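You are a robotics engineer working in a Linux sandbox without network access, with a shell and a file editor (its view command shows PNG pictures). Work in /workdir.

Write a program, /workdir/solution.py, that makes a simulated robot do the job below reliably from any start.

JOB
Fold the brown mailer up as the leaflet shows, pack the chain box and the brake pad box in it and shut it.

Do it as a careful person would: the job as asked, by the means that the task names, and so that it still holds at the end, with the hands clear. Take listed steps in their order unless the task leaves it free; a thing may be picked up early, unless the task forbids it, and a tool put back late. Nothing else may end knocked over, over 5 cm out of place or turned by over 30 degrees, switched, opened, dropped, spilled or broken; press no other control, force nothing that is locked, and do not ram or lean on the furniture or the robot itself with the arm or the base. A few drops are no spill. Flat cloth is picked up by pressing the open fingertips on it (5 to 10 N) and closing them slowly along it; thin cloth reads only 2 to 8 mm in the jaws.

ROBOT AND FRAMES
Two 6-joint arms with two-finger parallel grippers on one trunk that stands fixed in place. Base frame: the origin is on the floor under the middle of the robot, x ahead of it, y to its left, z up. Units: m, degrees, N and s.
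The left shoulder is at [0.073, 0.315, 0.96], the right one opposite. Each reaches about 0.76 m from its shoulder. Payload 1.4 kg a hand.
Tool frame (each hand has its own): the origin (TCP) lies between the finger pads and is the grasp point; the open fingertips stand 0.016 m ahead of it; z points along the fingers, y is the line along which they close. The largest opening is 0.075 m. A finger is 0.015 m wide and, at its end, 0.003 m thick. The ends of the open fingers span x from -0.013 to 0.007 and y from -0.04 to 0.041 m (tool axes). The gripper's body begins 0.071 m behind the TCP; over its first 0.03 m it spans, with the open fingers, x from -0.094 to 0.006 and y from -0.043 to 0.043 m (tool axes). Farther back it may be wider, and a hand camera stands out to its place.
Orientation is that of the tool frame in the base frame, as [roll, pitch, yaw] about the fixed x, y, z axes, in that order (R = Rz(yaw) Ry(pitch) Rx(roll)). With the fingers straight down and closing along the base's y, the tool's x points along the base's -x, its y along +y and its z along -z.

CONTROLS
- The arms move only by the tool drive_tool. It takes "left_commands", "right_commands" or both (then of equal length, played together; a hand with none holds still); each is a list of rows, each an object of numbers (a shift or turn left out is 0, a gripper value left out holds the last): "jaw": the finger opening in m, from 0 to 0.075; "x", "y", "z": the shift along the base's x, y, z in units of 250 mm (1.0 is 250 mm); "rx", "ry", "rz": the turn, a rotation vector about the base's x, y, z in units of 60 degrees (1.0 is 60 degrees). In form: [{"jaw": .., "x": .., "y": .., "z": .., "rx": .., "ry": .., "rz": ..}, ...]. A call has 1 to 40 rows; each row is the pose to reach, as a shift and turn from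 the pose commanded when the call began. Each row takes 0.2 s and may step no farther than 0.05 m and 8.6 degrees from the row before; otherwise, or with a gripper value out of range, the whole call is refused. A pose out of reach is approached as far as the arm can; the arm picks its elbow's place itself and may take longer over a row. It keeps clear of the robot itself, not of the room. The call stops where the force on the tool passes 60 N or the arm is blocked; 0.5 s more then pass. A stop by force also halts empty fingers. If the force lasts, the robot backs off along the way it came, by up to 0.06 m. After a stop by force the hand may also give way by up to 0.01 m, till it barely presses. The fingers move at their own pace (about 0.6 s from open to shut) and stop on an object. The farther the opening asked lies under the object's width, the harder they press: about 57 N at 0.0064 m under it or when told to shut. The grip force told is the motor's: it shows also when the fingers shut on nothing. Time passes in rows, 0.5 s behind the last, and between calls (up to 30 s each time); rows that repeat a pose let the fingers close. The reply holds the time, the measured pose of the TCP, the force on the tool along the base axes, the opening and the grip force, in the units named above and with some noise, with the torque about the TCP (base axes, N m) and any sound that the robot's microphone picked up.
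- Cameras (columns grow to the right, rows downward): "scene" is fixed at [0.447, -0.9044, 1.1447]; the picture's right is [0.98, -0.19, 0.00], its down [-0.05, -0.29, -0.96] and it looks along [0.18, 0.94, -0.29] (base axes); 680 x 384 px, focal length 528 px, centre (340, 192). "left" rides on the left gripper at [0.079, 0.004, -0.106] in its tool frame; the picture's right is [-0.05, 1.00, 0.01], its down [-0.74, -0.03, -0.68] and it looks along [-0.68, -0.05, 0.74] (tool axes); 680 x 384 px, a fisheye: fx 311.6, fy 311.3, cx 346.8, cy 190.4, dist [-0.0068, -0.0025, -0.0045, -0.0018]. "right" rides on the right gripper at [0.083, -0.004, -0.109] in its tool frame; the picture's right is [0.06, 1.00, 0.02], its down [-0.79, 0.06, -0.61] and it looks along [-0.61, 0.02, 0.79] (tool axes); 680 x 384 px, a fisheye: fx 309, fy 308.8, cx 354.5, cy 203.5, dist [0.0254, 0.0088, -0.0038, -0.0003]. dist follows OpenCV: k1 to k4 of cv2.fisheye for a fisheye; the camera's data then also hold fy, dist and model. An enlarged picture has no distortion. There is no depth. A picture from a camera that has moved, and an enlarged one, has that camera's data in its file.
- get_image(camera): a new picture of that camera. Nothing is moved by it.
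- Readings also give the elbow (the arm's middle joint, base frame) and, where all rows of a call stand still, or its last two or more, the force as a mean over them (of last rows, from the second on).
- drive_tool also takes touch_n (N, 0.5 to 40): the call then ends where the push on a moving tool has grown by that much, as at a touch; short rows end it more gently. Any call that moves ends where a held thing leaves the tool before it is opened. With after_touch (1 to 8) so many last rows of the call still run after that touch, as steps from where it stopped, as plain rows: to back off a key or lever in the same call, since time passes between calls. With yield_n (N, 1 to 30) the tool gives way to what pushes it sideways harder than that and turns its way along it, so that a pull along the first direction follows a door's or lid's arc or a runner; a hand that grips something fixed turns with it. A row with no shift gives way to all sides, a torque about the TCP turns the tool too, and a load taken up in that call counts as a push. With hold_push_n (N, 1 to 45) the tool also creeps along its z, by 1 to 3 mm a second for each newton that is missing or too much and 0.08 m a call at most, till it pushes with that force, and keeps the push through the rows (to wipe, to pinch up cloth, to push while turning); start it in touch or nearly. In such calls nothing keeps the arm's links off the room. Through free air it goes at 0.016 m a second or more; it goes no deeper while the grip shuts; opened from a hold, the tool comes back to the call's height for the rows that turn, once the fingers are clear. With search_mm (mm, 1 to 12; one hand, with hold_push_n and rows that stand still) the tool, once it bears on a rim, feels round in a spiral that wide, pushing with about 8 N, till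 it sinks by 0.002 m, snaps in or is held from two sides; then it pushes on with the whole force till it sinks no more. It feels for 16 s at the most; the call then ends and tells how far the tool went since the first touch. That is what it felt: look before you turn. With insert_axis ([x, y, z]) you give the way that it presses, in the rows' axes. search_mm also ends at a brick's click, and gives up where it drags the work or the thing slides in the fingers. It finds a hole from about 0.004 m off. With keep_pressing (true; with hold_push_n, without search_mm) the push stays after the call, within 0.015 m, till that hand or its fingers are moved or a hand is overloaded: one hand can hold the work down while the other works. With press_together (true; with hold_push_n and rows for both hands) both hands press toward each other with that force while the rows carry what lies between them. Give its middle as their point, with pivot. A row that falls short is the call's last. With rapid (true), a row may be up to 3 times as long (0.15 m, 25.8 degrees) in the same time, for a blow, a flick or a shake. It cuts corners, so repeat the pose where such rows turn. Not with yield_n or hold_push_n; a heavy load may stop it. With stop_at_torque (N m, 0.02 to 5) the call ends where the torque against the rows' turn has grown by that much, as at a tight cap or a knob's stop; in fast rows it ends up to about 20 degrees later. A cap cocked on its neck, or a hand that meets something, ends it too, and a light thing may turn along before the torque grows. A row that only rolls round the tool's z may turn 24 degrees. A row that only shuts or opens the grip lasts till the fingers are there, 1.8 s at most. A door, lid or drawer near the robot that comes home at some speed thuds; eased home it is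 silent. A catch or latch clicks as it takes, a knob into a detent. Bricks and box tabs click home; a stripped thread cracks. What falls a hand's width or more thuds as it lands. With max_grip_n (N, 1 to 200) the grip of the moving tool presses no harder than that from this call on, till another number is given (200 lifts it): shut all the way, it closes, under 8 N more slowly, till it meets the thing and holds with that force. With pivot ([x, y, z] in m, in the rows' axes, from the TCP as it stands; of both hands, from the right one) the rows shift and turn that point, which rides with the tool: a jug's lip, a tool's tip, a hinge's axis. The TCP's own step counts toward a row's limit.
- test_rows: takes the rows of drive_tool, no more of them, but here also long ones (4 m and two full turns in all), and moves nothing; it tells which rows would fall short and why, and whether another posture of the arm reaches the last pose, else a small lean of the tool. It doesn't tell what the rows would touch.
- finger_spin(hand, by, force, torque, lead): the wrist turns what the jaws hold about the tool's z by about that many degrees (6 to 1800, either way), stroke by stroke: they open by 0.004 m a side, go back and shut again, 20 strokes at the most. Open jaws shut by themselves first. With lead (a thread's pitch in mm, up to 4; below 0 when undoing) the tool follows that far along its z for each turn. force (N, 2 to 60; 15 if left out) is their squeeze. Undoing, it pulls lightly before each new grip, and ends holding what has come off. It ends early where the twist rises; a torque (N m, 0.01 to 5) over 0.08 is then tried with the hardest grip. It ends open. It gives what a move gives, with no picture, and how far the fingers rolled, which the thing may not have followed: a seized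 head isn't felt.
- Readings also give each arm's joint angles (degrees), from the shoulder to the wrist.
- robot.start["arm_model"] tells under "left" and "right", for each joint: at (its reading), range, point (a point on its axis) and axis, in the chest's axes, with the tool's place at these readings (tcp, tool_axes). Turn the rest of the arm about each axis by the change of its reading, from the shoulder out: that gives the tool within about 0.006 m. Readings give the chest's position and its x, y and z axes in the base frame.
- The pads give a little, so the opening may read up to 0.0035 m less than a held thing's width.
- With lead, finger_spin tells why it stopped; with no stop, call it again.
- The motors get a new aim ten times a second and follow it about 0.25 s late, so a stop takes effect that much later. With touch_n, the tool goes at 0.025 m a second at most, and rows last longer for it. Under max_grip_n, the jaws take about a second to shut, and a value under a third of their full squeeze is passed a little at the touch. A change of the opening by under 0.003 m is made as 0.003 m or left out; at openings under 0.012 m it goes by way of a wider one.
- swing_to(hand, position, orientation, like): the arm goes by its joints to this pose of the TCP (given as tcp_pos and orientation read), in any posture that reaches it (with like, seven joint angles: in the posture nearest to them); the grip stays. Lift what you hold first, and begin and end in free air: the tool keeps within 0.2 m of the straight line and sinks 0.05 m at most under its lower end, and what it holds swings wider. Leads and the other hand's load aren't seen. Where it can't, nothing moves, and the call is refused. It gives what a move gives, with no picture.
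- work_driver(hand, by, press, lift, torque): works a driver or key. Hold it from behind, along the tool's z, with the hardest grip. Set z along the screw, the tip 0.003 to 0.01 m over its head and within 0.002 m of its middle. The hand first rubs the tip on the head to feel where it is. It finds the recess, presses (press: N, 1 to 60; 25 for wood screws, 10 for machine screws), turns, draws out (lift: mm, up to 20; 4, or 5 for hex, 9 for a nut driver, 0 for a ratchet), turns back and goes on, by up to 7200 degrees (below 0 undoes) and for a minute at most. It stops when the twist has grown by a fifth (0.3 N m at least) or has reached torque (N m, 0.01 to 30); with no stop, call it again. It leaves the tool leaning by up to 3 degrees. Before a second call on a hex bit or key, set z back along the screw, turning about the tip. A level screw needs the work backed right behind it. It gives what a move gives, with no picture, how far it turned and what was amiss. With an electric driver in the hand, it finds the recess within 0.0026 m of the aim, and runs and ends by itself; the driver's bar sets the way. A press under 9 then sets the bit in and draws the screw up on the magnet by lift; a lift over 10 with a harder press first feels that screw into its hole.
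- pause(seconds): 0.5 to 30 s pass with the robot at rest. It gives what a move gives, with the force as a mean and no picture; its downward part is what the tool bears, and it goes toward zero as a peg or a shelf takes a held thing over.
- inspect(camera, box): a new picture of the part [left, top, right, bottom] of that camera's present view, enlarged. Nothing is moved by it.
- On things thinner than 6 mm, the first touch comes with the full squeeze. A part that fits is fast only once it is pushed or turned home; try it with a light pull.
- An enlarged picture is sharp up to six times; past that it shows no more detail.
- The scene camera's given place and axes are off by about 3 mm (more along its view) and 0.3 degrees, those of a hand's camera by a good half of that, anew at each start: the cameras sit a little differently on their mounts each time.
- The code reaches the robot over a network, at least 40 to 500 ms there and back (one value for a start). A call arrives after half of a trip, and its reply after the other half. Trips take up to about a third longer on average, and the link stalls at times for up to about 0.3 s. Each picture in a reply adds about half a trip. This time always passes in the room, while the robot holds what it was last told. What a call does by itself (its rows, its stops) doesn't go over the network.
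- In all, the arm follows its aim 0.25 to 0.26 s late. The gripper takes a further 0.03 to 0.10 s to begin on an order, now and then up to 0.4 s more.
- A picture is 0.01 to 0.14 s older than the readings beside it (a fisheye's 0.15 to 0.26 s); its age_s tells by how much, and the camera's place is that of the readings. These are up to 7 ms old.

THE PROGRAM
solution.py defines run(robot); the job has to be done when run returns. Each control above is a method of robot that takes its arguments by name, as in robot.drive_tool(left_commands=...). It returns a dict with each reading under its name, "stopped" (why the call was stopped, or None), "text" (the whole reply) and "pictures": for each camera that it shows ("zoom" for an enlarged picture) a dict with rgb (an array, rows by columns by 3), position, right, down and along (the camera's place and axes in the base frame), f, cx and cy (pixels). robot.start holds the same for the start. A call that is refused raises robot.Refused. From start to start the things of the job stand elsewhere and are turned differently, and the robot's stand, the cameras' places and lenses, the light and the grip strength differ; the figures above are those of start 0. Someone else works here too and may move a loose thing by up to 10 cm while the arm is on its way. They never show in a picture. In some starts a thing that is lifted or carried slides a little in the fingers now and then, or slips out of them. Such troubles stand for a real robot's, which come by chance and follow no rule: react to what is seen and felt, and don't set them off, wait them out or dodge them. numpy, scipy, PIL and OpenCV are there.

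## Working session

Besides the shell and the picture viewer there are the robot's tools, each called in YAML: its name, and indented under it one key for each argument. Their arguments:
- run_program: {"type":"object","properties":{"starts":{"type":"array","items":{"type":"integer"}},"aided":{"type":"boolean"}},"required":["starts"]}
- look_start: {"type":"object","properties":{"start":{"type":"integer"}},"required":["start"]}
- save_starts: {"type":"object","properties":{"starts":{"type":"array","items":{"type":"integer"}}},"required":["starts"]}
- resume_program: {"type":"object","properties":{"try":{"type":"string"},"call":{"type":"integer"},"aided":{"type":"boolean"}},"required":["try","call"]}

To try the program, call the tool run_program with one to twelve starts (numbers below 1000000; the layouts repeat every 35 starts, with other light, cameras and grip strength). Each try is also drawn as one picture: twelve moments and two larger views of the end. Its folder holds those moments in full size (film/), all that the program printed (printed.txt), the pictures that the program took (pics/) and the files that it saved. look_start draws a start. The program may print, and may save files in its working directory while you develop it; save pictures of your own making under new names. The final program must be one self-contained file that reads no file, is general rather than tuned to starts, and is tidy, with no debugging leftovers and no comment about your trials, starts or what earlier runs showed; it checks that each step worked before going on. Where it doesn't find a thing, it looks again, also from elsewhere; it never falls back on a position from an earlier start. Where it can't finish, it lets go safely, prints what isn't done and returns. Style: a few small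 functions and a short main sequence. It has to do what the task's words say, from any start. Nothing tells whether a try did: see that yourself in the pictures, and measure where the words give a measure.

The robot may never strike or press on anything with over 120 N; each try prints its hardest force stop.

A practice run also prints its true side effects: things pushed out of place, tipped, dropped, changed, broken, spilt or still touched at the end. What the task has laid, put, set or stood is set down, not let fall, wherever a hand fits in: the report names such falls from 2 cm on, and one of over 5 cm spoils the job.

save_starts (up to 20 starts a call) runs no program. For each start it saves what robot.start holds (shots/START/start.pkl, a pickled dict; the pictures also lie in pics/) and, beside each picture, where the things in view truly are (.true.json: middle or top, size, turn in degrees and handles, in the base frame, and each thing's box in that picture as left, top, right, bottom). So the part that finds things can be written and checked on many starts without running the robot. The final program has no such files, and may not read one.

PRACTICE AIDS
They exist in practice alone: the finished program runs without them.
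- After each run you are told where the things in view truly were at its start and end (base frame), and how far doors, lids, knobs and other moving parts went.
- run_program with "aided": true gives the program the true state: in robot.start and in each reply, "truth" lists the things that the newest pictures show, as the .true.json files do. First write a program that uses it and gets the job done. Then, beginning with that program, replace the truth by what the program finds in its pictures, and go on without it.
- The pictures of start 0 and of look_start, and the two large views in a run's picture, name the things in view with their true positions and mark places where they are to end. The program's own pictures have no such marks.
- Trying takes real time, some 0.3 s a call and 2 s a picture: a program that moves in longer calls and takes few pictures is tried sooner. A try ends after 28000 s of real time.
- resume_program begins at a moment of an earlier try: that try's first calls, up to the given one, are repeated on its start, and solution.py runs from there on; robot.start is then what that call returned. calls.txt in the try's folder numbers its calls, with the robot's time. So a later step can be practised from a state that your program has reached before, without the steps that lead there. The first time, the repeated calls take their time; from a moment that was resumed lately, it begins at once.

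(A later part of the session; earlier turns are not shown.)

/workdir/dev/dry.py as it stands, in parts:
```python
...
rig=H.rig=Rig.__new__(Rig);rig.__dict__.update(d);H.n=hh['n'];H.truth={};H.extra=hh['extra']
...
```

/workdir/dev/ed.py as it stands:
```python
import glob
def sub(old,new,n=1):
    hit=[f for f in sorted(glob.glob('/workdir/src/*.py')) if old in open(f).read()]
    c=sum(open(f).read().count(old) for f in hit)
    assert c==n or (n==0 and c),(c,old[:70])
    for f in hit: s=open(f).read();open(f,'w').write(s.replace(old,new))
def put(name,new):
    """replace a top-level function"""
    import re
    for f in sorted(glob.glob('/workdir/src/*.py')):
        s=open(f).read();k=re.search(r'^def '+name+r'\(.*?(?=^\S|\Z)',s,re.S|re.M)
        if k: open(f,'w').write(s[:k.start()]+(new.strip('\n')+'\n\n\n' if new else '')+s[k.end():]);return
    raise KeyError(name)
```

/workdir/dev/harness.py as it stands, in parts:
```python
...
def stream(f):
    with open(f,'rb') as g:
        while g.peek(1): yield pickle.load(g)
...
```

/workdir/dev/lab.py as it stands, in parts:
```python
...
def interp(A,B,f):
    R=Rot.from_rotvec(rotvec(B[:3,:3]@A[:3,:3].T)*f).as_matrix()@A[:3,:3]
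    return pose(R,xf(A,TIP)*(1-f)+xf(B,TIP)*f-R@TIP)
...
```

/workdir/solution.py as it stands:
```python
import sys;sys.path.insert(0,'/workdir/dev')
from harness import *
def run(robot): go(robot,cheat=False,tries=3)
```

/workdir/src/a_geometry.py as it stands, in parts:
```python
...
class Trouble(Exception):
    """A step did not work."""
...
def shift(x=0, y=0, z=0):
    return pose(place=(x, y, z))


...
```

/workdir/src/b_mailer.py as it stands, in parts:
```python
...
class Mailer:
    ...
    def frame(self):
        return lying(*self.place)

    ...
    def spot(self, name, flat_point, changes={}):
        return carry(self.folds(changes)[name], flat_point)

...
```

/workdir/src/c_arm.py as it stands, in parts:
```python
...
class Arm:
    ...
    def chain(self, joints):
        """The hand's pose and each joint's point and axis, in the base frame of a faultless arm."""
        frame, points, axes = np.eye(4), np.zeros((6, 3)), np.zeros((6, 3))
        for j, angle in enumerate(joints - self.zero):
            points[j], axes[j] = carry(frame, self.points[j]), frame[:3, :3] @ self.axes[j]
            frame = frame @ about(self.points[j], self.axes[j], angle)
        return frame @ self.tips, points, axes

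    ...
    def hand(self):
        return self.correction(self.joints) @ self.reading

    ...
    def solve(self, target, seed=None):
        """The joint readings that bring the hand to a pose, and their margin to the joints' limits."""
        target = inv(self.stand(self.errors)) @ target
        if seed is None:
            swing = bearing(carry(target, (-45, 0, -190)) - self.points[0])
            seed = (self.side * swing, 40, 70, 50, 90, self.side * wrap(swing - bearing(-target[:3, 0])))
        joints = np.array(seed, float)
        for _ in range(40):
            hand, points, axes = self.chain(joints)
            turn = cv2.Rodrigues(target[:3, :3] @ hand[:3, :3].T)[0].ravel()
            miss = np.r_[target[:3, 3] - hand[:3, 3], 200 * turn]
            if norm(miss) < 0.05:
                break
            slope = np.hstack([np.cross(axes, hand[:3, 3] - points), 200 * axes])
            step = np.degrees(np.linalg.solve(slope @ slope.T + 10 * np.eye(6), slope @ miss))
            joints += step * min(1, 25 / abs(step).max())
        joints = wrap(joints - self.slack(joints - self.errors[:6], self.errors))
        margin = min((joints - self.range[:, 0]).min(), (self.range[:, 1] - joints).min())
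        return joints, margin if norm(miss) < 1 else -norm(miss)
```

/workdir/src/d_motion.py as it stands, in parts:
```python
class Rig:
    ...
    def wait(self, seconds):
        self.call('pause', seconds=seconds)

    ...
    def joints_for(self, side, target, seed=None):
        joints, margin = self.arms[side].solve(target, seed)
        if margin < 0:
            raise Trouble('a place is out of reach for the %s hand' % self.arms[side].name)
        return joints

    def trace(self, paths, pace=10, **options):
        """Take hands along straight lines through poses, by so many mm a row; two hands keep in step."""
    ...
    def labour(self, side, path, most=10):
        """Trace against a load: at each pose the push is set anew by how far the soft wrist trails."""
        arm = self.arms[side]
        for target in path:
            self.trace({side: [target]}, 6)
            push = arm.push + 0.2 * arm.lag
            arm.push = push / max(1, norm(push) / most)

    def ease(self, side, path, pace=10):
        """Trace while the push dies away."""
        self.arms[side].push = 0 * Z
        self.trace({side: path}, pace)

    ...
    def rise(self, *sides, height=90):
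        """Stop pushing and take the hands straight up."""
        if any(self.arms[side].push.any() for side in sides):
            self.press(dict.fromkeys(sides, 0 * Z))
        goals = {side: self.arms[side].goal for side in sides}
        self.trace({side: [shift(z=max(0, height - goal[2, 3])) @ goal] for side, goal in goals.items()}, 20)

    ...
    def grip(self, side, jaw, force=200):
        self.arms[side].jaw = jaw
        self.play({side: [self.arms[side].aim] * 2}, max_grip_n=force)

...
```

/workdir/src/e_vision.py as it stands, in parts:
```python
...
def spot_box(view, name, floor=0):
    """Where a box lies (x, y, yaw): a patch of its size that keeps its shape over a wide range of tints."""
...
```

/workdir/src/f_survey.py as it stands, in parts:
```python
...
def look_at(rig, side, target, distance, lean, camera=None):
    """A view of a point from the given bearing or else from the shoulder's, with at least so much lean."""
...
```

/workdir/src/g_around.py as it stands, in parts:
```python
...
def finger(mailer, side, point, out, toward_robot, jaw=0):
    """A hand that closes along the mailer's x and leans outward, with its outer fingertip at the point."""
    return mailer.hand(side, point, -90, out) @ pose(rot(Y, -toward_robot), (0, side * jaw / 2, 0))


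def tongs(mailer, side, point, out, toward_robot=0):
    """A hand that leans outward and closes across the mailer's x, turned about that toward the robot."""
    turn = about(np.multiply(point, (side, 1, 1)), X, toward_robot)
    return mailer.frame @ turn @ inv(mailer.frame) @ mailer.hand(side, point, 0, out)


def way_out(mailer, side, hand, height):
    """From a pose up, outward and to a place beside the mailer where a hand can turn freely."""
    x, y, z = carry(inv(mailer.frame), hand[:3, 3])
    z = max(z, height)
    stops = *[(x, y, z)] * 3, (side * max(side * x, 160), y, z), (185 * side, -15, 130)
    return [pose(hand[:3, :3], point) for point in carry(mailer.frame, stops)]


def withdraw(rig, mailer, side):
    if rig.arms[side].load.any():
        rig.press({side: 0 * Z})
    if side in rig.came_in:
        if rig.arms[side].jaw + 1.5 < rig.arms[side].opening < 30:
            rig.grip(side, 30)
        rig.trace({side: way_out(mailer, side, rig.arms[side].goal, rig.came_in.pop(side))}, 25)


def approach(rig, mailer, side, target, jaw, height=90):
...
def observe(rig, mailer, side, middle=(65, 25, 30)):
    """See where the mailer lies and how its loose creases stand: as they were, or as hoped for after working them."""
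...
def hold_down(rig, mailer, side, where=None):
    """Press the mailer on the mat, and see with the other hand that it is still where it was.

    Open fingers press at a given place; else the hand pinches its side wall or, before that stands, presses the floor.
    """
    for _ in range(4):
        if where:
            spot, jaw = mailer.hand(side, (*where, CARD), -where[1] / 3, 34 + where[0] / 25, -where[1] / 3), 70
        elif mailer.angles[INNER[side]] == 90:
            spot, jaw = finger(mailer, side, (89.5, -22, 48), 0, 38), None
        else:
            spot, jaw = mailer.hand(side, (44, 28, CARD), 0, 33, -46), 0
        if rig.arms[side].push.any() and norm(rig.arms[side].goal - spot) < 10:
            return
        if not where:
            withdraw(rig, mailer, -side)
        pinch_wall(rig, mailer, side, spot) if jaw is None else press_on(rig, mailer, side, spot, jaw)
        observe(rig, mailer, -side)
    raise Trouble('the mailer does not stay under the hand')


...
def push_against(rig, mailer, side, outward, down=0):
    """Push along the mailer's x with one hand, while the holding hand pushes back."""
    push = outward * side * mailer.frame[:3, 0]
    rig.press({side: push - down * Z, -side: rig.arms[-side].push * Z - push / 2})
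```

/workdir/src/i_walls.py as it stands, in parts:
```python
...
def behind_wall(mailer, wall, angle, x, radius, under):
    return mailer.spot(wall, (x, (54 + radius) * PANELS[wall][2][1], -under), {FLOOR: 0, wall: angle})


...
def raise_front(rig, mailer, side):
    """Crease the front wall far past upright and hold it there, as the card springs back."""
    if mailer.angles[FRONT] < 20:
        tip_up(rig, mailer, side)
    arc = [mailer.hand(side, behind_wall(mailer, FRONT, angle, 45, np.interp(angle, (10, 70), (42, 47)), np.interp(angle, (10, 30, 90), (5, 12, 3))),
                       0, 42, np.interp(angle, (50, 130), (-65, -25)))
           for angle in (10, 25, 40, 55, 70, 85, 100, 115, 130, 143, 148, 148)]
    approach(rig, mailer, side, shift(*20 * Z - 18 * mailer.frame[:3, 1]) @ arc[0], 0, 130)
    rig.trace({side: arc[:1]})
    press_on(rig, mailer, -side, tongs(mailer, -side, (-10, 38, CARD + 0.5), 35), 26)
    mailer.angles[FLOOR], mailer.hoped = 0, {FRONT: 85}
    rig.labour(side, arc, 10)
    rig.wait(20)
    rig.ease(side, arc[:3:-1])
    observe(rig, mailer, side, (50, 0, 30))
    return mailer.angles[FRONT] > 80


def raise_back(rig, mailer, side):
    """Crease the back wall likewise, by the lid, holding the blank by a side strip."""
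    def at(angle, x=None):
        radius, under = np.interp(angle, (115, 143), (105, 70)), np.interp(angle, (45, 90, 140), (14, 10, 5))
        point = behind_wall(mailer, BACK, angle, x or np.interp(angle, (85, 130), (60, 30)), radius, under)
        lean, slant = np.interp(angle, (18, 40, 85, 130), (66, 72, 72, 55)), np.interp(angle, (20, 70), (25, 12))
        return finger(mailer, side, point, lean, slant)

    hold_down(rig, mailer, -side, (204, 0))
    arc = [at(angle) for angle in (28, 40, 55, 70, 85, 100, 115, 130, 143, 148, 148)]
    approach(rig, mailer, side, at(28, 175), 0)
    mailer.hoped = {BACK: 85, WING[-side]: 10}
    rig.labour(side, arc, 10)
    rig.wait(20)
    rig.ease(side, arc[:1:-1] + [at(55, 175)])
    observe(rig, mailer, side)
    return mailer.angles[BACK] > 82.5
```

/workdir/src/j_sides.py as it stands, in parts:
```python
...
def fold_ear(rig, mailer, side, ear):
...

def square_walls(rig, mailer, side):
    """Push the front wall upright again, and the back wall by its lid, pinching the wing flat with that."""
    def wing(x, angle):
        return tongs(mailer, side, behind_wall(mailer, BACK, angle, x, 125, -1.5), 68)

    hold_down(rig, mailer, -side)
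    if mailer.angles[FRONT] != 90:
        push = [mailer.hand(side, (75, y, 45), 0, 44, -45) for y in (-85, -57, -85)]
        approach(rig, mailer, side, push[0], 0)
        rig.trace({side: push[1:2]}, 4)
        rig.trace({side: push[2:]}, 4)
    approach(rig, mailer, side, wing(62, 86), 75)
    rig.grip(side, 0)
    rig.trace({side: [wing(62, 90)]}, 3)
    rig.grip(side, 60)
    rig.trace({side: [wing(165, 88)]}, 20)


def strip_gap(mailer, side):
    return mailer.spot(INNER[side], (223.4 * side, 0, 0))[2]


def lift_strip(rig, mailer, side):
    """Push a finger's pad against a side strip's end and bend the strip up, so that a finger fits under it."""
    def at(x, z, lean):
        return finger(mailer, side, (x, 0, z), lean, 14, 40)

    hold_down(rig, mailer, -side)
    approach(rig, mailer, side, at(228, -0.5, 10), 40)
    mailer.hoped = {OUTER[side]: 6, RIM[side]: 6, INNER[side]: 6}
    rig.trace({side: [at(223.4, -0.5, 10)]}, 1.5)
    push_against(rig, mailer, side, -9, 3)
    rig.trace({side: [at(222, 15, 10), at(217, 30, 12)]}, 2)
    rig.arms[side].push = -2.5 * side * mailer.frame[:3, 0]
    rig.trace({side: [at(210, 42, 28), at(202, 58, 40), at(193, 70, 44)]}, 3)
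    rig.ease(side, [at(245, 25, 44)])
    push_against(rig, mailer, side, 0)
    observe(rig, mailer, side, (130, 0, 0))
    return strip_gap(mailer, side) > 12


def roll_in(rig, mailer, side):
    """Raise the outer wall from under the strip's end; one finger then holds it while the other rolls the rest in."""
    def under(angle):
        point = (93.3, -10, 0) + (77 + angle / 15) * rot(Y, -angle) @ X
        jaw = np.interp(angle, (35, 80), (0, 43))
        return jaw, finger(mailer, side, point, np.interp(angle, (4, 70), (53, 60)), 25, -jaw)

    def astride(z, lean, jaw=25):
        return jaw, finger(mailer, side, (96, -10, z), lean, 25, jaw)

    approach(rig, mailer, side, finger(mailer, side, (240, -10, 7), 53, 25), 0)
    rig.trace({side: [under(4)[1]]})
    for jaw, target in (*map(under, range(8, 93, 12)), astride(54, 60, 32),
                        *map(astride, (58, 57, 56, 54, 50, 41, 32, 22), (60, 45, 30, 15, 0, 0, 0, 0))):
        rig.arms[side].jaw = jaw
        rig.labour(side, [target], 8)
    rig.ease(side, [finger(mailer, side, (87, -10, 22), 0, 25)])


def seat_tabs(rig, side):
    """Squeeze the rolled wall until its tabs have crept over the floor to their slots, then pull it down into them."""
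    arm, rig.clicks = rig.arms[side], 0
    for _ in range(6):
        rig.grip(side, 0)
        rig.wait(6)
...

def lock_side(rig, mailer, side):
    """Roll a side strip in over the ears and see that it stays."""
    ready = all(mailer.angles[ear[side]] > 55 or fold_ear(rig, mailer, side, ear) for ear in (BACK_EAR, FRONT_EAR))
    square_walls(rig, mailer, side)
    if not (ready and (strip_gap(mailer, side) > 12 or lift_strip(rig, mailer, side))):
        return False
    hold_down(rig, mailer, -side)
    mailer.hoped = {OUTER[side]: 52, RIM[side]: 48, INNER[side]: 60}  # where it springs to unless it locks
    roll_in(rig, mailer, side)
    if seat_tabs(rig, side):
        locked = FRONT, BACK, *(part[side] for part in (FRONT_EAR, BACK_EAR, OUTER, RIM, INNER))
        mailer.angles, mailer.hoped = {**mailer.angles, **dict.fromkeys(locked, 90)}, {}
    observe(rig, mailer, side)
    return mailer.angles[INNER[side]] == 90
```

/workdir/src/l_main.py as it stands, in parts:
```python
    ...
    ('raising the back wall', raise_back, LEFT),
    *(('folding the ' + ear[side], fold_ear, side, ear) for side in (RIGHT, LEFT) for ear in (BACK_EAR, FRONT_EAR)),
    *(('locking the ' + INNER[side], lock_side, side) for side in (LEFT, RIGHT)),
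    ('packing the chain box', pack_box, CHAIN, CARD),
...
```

View /workdir/runs/075_start24/film.png

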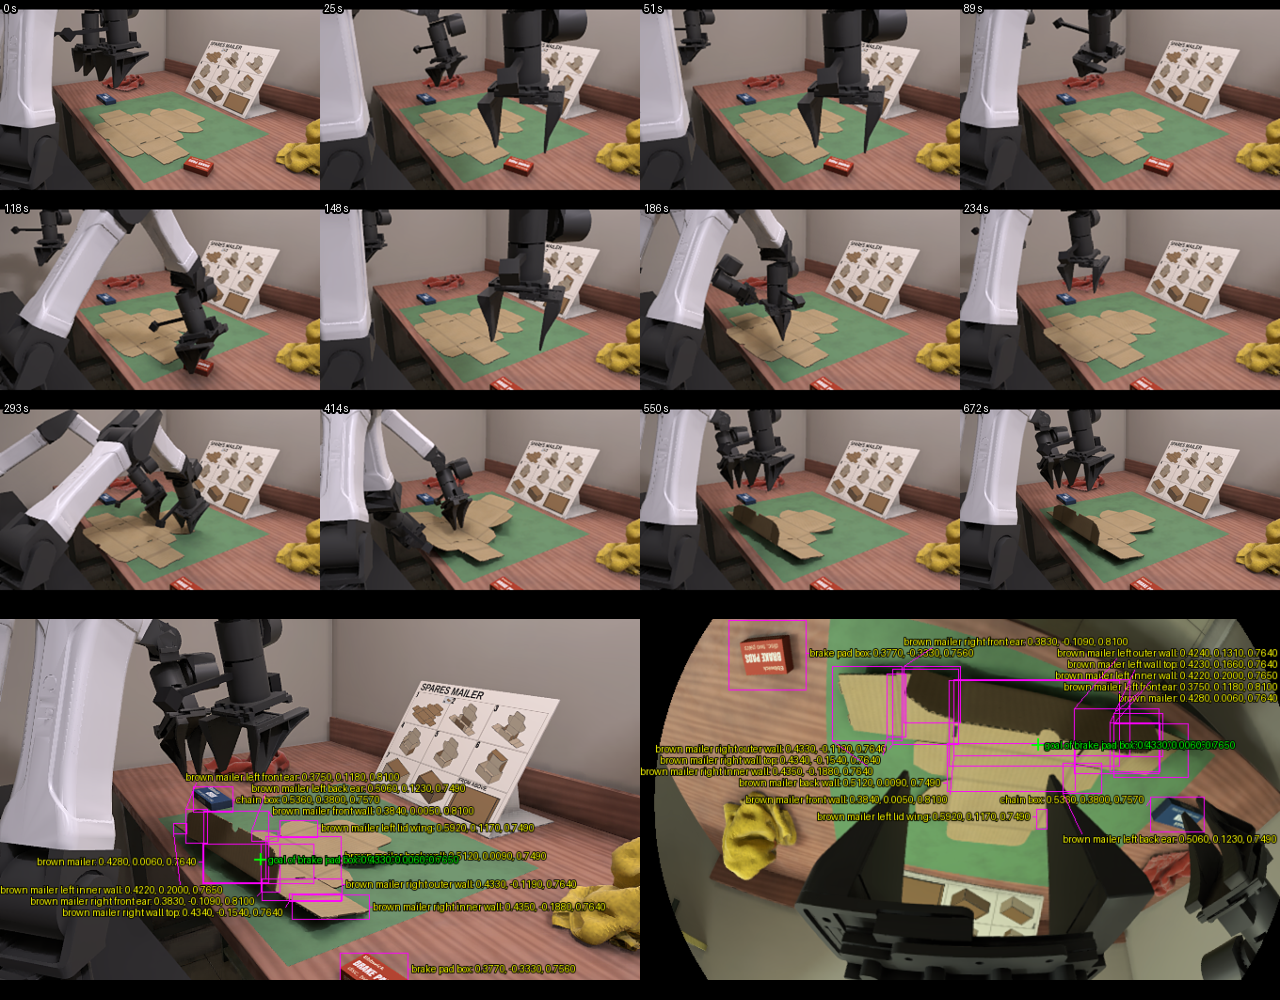

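```bash
cd /workdir/dev && python - <<'E'
from harness import *
k,d,m,h=[e for e in stream('/workdir/runs/075_start0/ck.pkl') if e[3]['n']<=453][-1]
a=d['arms'][1];print(a.range.T)
for place in ((412,0,-90),(423,-19,-84),(440,-15,-85),(400,20,-96)):
  m.place=np.array(place,float);print(place)
  print(' old',*a.solve(tongs(m,1,behind_wall(m,BACK,86,62,125,-1.5),68)),'|',*a.solve(way_out(m,1,tongs(m,1,behind_wall(m,BACK,86,62,125,-1.5),68),90)[-1]))
  for lean in (35,45,55):
    o=[]
    for w in (14,-20):
        p=m.spot(WING[1],(100,168,1.5),{BACK:88,LID:0,WING[1]:w})
        o+=[*a.solve(m.hand(1,p,-w,lean,-w))]
    print('  ',lean,*[np.round(x) for x in o])
E
```

```text
[[-148.  -88.    2.  -88.    2. -118.]
 [ 173.  118.  175.   88.  178.  118.]]
(412, 0, -90)
 old [ 12.3  34.2 102.6  13.4  27.1 -58.7] 25.072759938678246 | [  -6.1   27.6  111.1   55.2   25.1 -105.5] 12.5257055509218
   35 [ 20.  28.  98.  31.  64. -50.] 57.0 [ 18.  44.  70.  66.  57. -92.] 22.0
   45 [ 16.  25. 107.  20.  54. -49.] 52.0 [ 14.  47.  68.  69.  47. -97.] 19.0
   55 [ 13.  24. 114.   7.  45. -48.] 43.0 [  11.   52.   65.   75.   38. -105.] 13.0
(423, -19, -84)
 old [ 10.   43.6  84.2  40.9  24.3 -78.7] 22.33834661518702 | [  -8.2   41.1   90.5   78.8   28.5 -123.4] -5.41520143366121
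   35 [ 17.  33.  89.  40.  61. -60.] 48.0 [  16.   53.   54.   78.   58. -101.] 10.0
   45 [ 13.  31.  96.  31.  51. -60.] 49.0 [  13.   59.   47.   86.   49. -108.] 2.0
   55 [ 10.  31. 102.  22.  41. -60.] 39.0 [  10.   67.   36.   98.   40. -117.] -10.0
(440, -15, -85)
 old [ 10.   45.9  80.2  40.1  24.5 -76. ] 22.534337969844273 | [  -7.4   42.3   87.9   77.    27.5 -119.9] -1.8555017963802953
   35 [ 17.  36.  84.  41.  61. -59.] 47.0 [  16.   59.   44.   82.   58. -100.] 6.0
   45 [ 13.  34.  91.  32.  51. -59.] 49.0 [  12.   65.   36.   90.   49. -107.] -2.0
   55 [ 10.  33.  98.  22.  41. -58.] 39.0 [  10.   77.   16.  107.   40. -115.] -3.0
(400, 20, -96)
 old [ 15.5  27.7 116.6  -8.9  32.5 -42.2] 30.501353922477023 | [ -2.4  13.1 131.7  25.2  24.4 -79.9] 22.438804511706564
   35 [ 24.  23. 106.  23.  68. -39.] 65.0 [ 21.  37.  82.  54.  57. -81.] 34.0
   45 [ 20.  19. 116.  10.  60. -39.] 58.0 [ 17.  38.  84.  53.  47. -85.] 33.0
   55 [ 17.  18. 125.  -6.  51. -36.] 49.0 [ 13.  40.  85.  55.  37. -91.] 27.0
```

```bash
cd /workdir/dev && python - <<'E'
from ed import *
sub('''        return joints, margin if norm(miss) < 1 else -norm(miss)
''','''        return joints, margin if norm(miss) < 1 else -norm(miss)

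    def within_limits(self, joints):
        """Where the wrist is at its stop, the hand's lean gives way and the fingertips keep their place."""
        place = self.chain(joints)[0][:3, 3]
        joints = joints.clip(*(self.range + (2, -2)).T)
        for _ in range(3):
            hand, points, axes = self.chain(joints)
            joints[:3] += np.degrees(np.linalg.solve(np.cross(axes, hand[:3, 3] - points)[:3].T, place - hand[:3, 3]))
        return joints
''')
sub('''        joints, margin = self.arms[side].solve(target, seed)
        if margin < 0:
            raise Trouble('a place is out of reach for the %s hand' % self.arms[side].name)
        return joints
''','''        arm = self.arms[side]
        joints, margin = arm.solve(target, seed)
        if margin < -15:
            raise Trouble('a place is out of reach for the %s hand' % arm.name)
        return joints if margin > 2 else arm.within_limits(joints)
''')
sub("return joints, margin if norm(miss) < 1 else -norm(miss)","return joints, margin if norm(miss) < 1 else -90 - norm(miss)")
put('square_walls','''
def square_walls(rig, mailer, side):
    """Push the front wall upright again, and the back wall by the bent wing, turning that back out of the way."""
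    def wing(x, wall, angle):
        point = mailer.spot(WING[RIGHT], (x, 160, CARD / 2), {BACK: wall, LID: 0, WING[RIGHT]: angle})
        return mailer.hand(side, point, -angle, 28, -angle)

    hold_down(rig, mailer, -side)
    push = [mailer.hand(side, (75, y, 45), 0, 44, -45) for y in (-85, -57, -85)]
    approach(rig, mailer, side, push[0], 0)
    rig.trace({side: push[1:2]}, 4)
    rig.trace({side: push[2:]}, 4)
    bent = np.clip(mailer.angles[WING[side]], 0, 18)
    approach(rig, mailer, side, wing(160, 80, bent), 60)
    rig.trace({side: [wing(106, 80, bent)]})
    mailer.hoped = {FRONT: 85, BACK: 84, WING[side]: 3}
    rig.grip(side, 0)
    rig.trace({side: [wing(106, 89, -1.2 * bent)]}, 2)
    rig.wait(5)
    rig.trace({side: [wing(106, 90, 0)]}, 2)
    rig.grip(side, 50)
    rig.trace({side: [wing(165, 86, 0)]}, 20)
''')
put('lift_strip','''
def lift_strip(rig, mailer, side):
    """Push a finger's pad against a side strip's end and bend the strip up, so that a finger fits under it."""
    def at(angle, radius):
        return finger(mailer, side, (156.3, 0, -0.5) + radius * rot(Y, -angle) @ X, np.clip(angle - 14, 10, 44), 14, 40)

    hold_down(rig, mailer, -side)
    approach(rig, mailer, side, at(0, 72), 40)
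    mailer.hoped.update({OUTER[side]: 1, RIM[side]: 18, INNER[side]: 4})
    rig.trace({side: [at(0, 67)]}, 1.5)
    push_against(rig, mailer, side, -9, 3)
    rig.trace({side: [at(13, 67), at(26, 68)]}, 2)
    for angle in (36, 46, 56, 66):
        rig.arms[side].push = -6 * mailer.frame[:3, :3] @ (rot(Y, 28 - angle) @ X * (side, 1, 1))
        rig.trace({side: [at(angle, 70)]}, 3)
    rig.ease(side, [at(45, 70), at(20, 95)])
    push_against(rig, mailer, side, 0)
''')
put('roll_in','''
def roll_in(rig, mailer, side):
    """Raise the outer wall from under the strip's end; one finger then holds it while the other rolls the rest in."""
    def under(angle):
        point = (93.3, -10, 0) + (77 + angle / 15) * rot(Y, -angle) @ X
        jaw = np.interp(angle, (35, 80), (0, 43))
        return jaw, finger(mailer, side, point, np.interp(angle, (4, 70), (53, 60)), 25, -jaw)

    def astride(z, lean, jaw=26):
        return jaw, finger(mailer, side, (96.5, -10, z), lean, 25, jaw)

    arm = rig.arms[side]
    roll = [*map(astride, (58, 57, 56, 54, 50, 41, 32, 22), (60, 45, 30, 15, 0, 0, 0, 0))]
    approach(rig, mailer, side, finger(mailer, side, (240, -10, 7), 53, 25), 0)
    rig.trace({side: [under(4)[1]]})
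    # Creasing the wall's top swings the ears in under the inner wall: back off for them to spring out again.
    for stroke in ([*map(under, range(8, 93, 12)), astride(54, 60, 32), *roll[:5]], roll[1:]):
        arm.push = 0 * Z
        for arm.jaw, target in stroke:
            rig.labour(side, [target], 8)
            if arm.lag[2] < -16:
                raise Trouble('the %s is caught on an ear' % INNER[side])
    rig.ease(side, [finger(mailer, side, (88, -10, 22), 0, 25)])
''')
put('lock_side','''
def lock_side(rig, mailer, side):
    """Roll a side strip in over the ears and see that it stays."""
    if not all(mailer.angles[ear[side]] > 55 or fold_ear(rig, mailer, side, ear) for ear in (BACK_EAR, FRONT_EAR)):
        return False
    if mailer.angles[FRONT] != 90:
        square_walls(rig, mailer, side)
    if strip_gap(mailer, side) < 14:
        lift_strip(rig, mailer, side)
    observe(rig, mailer, side, (130, 0, 0))
    if strip_gap(mailer, side) < 14:
        return False
    hold_down(rig, mailer, -side)
    mailer.hoped = {OUTER[side]: 52, RIM[side]: 46, INNER[side]: 35}  # where it springs to unless it locks
    roll_in(rig, mailer, side)
    withdraw(rig, mailer, -side)
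    if seat_tabs(rig, side):
        locked = FRONT, BACK, *(part[side] for part in (FRONT_EAR, BACK_EAR, OUTER, RIM, INNER))
        mailer.angles, mailer.hoped = {**mailer.angles, **dict.fromkeys(locked, 90)}, {}
    observe(rig, mailer, side)
    return mailer.angles[INNER[side]] == 90
''')
sub("for side in (RIGHT, LEFT) for ear in","for side in (LEFT, RIGHT) for ear in")
sub("lock_side, side) for side in (LEFT, RIGHT))","lock_side, side) for side in (RIGHT, LEFT))")
sub("(-10, 38, CARD + 0.5), 35), 26)","(-10, 33, CARD + 0.5), 35), 22)")
sub('''    withdraw(rig, mailer, side)
    place = spot_box(look_at(rig, side, carry''','''    observe(rig, mailer, side)
    place = spot_box(look_at(rig, side, carry''')
sub('''    for _ in range(4):
        try:
            if mailer.hoped:''','''    for again in range(4):
        try:
            if mailer.hoped or again and any(mailer.angles.values()):''')
E
THR=5 python dry.py 070_start31/92 "(331,26,-104)"; THR=5 python dry.py 075_start0/253 "(423,-19,-84)"
```

```text
reached S19 @528
raise_front:68 l fl:fing-10
lock_side:115 r tf:body-11
lock_side:124 l arms-19
lock_side:128 r row:fing-9
lock_side:124 r row:fing-7
lock_side:128 l low:fing-9
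fold_wing:20 r row:fing-7
fold_wing:20 l low:fing-7
fold_flap:34 r rw:body-12
fold_flap:36 r rw:body-9
shut_lid:61 r tf:body-16
shut_lid:71 l l:fing-15 tf:fing-15
calls 528
reached S19 @599
raise_back:89 l lw:body-25
raise_back:91 l lw:body-24
lock_side:115 r tf:body-11
lock_side:124 l arms-19
lock_side:128 r row:fing-9 tf:j5-8
lock_side:124 r row:fing-7
lock_side:128 l low:fing-9
fold_wing:20 r row:fing-7
fold_wing:20 l low:fing-7
fold_flap:34 r rw:body-12
fold_flap:36 r rw:body-9
shut_lid:61 r tf:body-16
shut_lid:71 l l:fing-15 tf:fing-15
calls 599
```

```bash
cd /workdir/dev && python - <<'E'
from ed import *
sub("return mailer.hand(side, point, -angle, 28, -angle)","return mailer.hand(side, point, -angle, 35, -angle)")
sub('''    roll_in(rig, mailer, side)
    withdraw(rig, mailer, -side)
''','''    roll_in(rig, mailer, side)
    rig.rise(-side, height=15)
''')
sub('''    arc = [at(angle) for angle in (28, 40, 55, 70, 85, 100, 115, 130, 143, 148, 148)]
    approach(rig, mailer, side, at(28, 175), 0)
''','''    start = min(mailer.angles[BACK] - 5, 70)
    approach(rig, mailer, side, at(start, 175), 0)
''')
sub('''    rig.labour(side, arc, 10)
    rig.wait(20)
    rig.ease(side, arc[:1:-1] + [at(55, 175)])
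''','''    rig.labour(side, map(at, (*np.arange(130, start, -15)[::-1] - 4, 138, 145, 148, 148)), 10)
    rig.wait(20)
    rig.ease(side, [*map(at, range(145, 54, -15)), at(55, 175)])
''')
sub("(*np.arange(130, start, -15)[::-1] - 4, 138, 145, 148, 148)","(*np.linspace(start, 130, 8), 143, 148, 148)")
E
THR=5 python dry.py 070_start31/92 "(331,26,-104)"; THR=5 python dry.py 075_start0/253 "(423,-19,-84)"
```

```text
reached S19 @530
raise_front:68 l fl:fing-10
lock_side:124 l arms-19
lock_side:125 r arms-20
lock_side:128 r row:fing-9 arms-20
lock_side:124 r row:fing-7
lock_side:128 l low:fing-9
fold_wing:20 r row:fing-7
fold_wing:20 l low:fing-7
fold_flap:34 r rw:body-12
fold_flap:36 r rw:body-9
shut_lid:61 r tf:body-16
shut_lid:71 l l:fing-15 tf:fing-15
calls 530
reached S19 @601
raise_back:89 l lw:body-25
raise_back:91 l lw:body-24
lock_side:124 l arms-19
lock_side:125 r arms-20
lock_side:128 r arms-20 row:fing-9 tf:j5-8
lock_side:124 r row:fing-7
lock_side:128 l low:fing-9
fold_wing:20 r row:fing-7
fold_wing:20 l low:fing-7
fold_flap:34 r rw:body-12
fold_flap:36 r rw:body-9
shut_lid:61 r tf:body-16
shut_lid:71 l l:fing-15 tf:fing-15
calls 601
```

```bash
cd /workdir/dev && python - <<'E'
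from ed import *
sub('''    rig.rise(-side, height=15)
''','''    if first:  # the pinch shifts the tray, which would wedge a finger that leans on its floor
        rig.ease(-side, [rig.arms[-side].goal @ shift(z=-80)], 7)
''')
sub('''    if mailer.angles[FRONT] != 90:
        square_walls(rig, mailer, side)
''','''    first = mailer.angles[INNER[-side]] != 90
    if first:
        square_walls(rig, mailer, side)
''')
E
THR=5 python dry.py 075_start0/253 "(415,0,-90)"
```

```text
reached S19 @599
raise_back:89 l lw:body-25
raise_back:91 l lw:body-24
lock_side:130 r row:fing-9
lock_side:130 l low:fing-9
pack_box:130 r row:fing-7
fold_wing:20 r row:fing-7
fold_wing:20 l low:fing-7
fold_flap:34 r rw:body-12
fold_flap:36 r rw:body-9
shut_lid:61 r tf:body-16
shut_lid:71 l l:fing-15 tf:fing-15
calls 599
```

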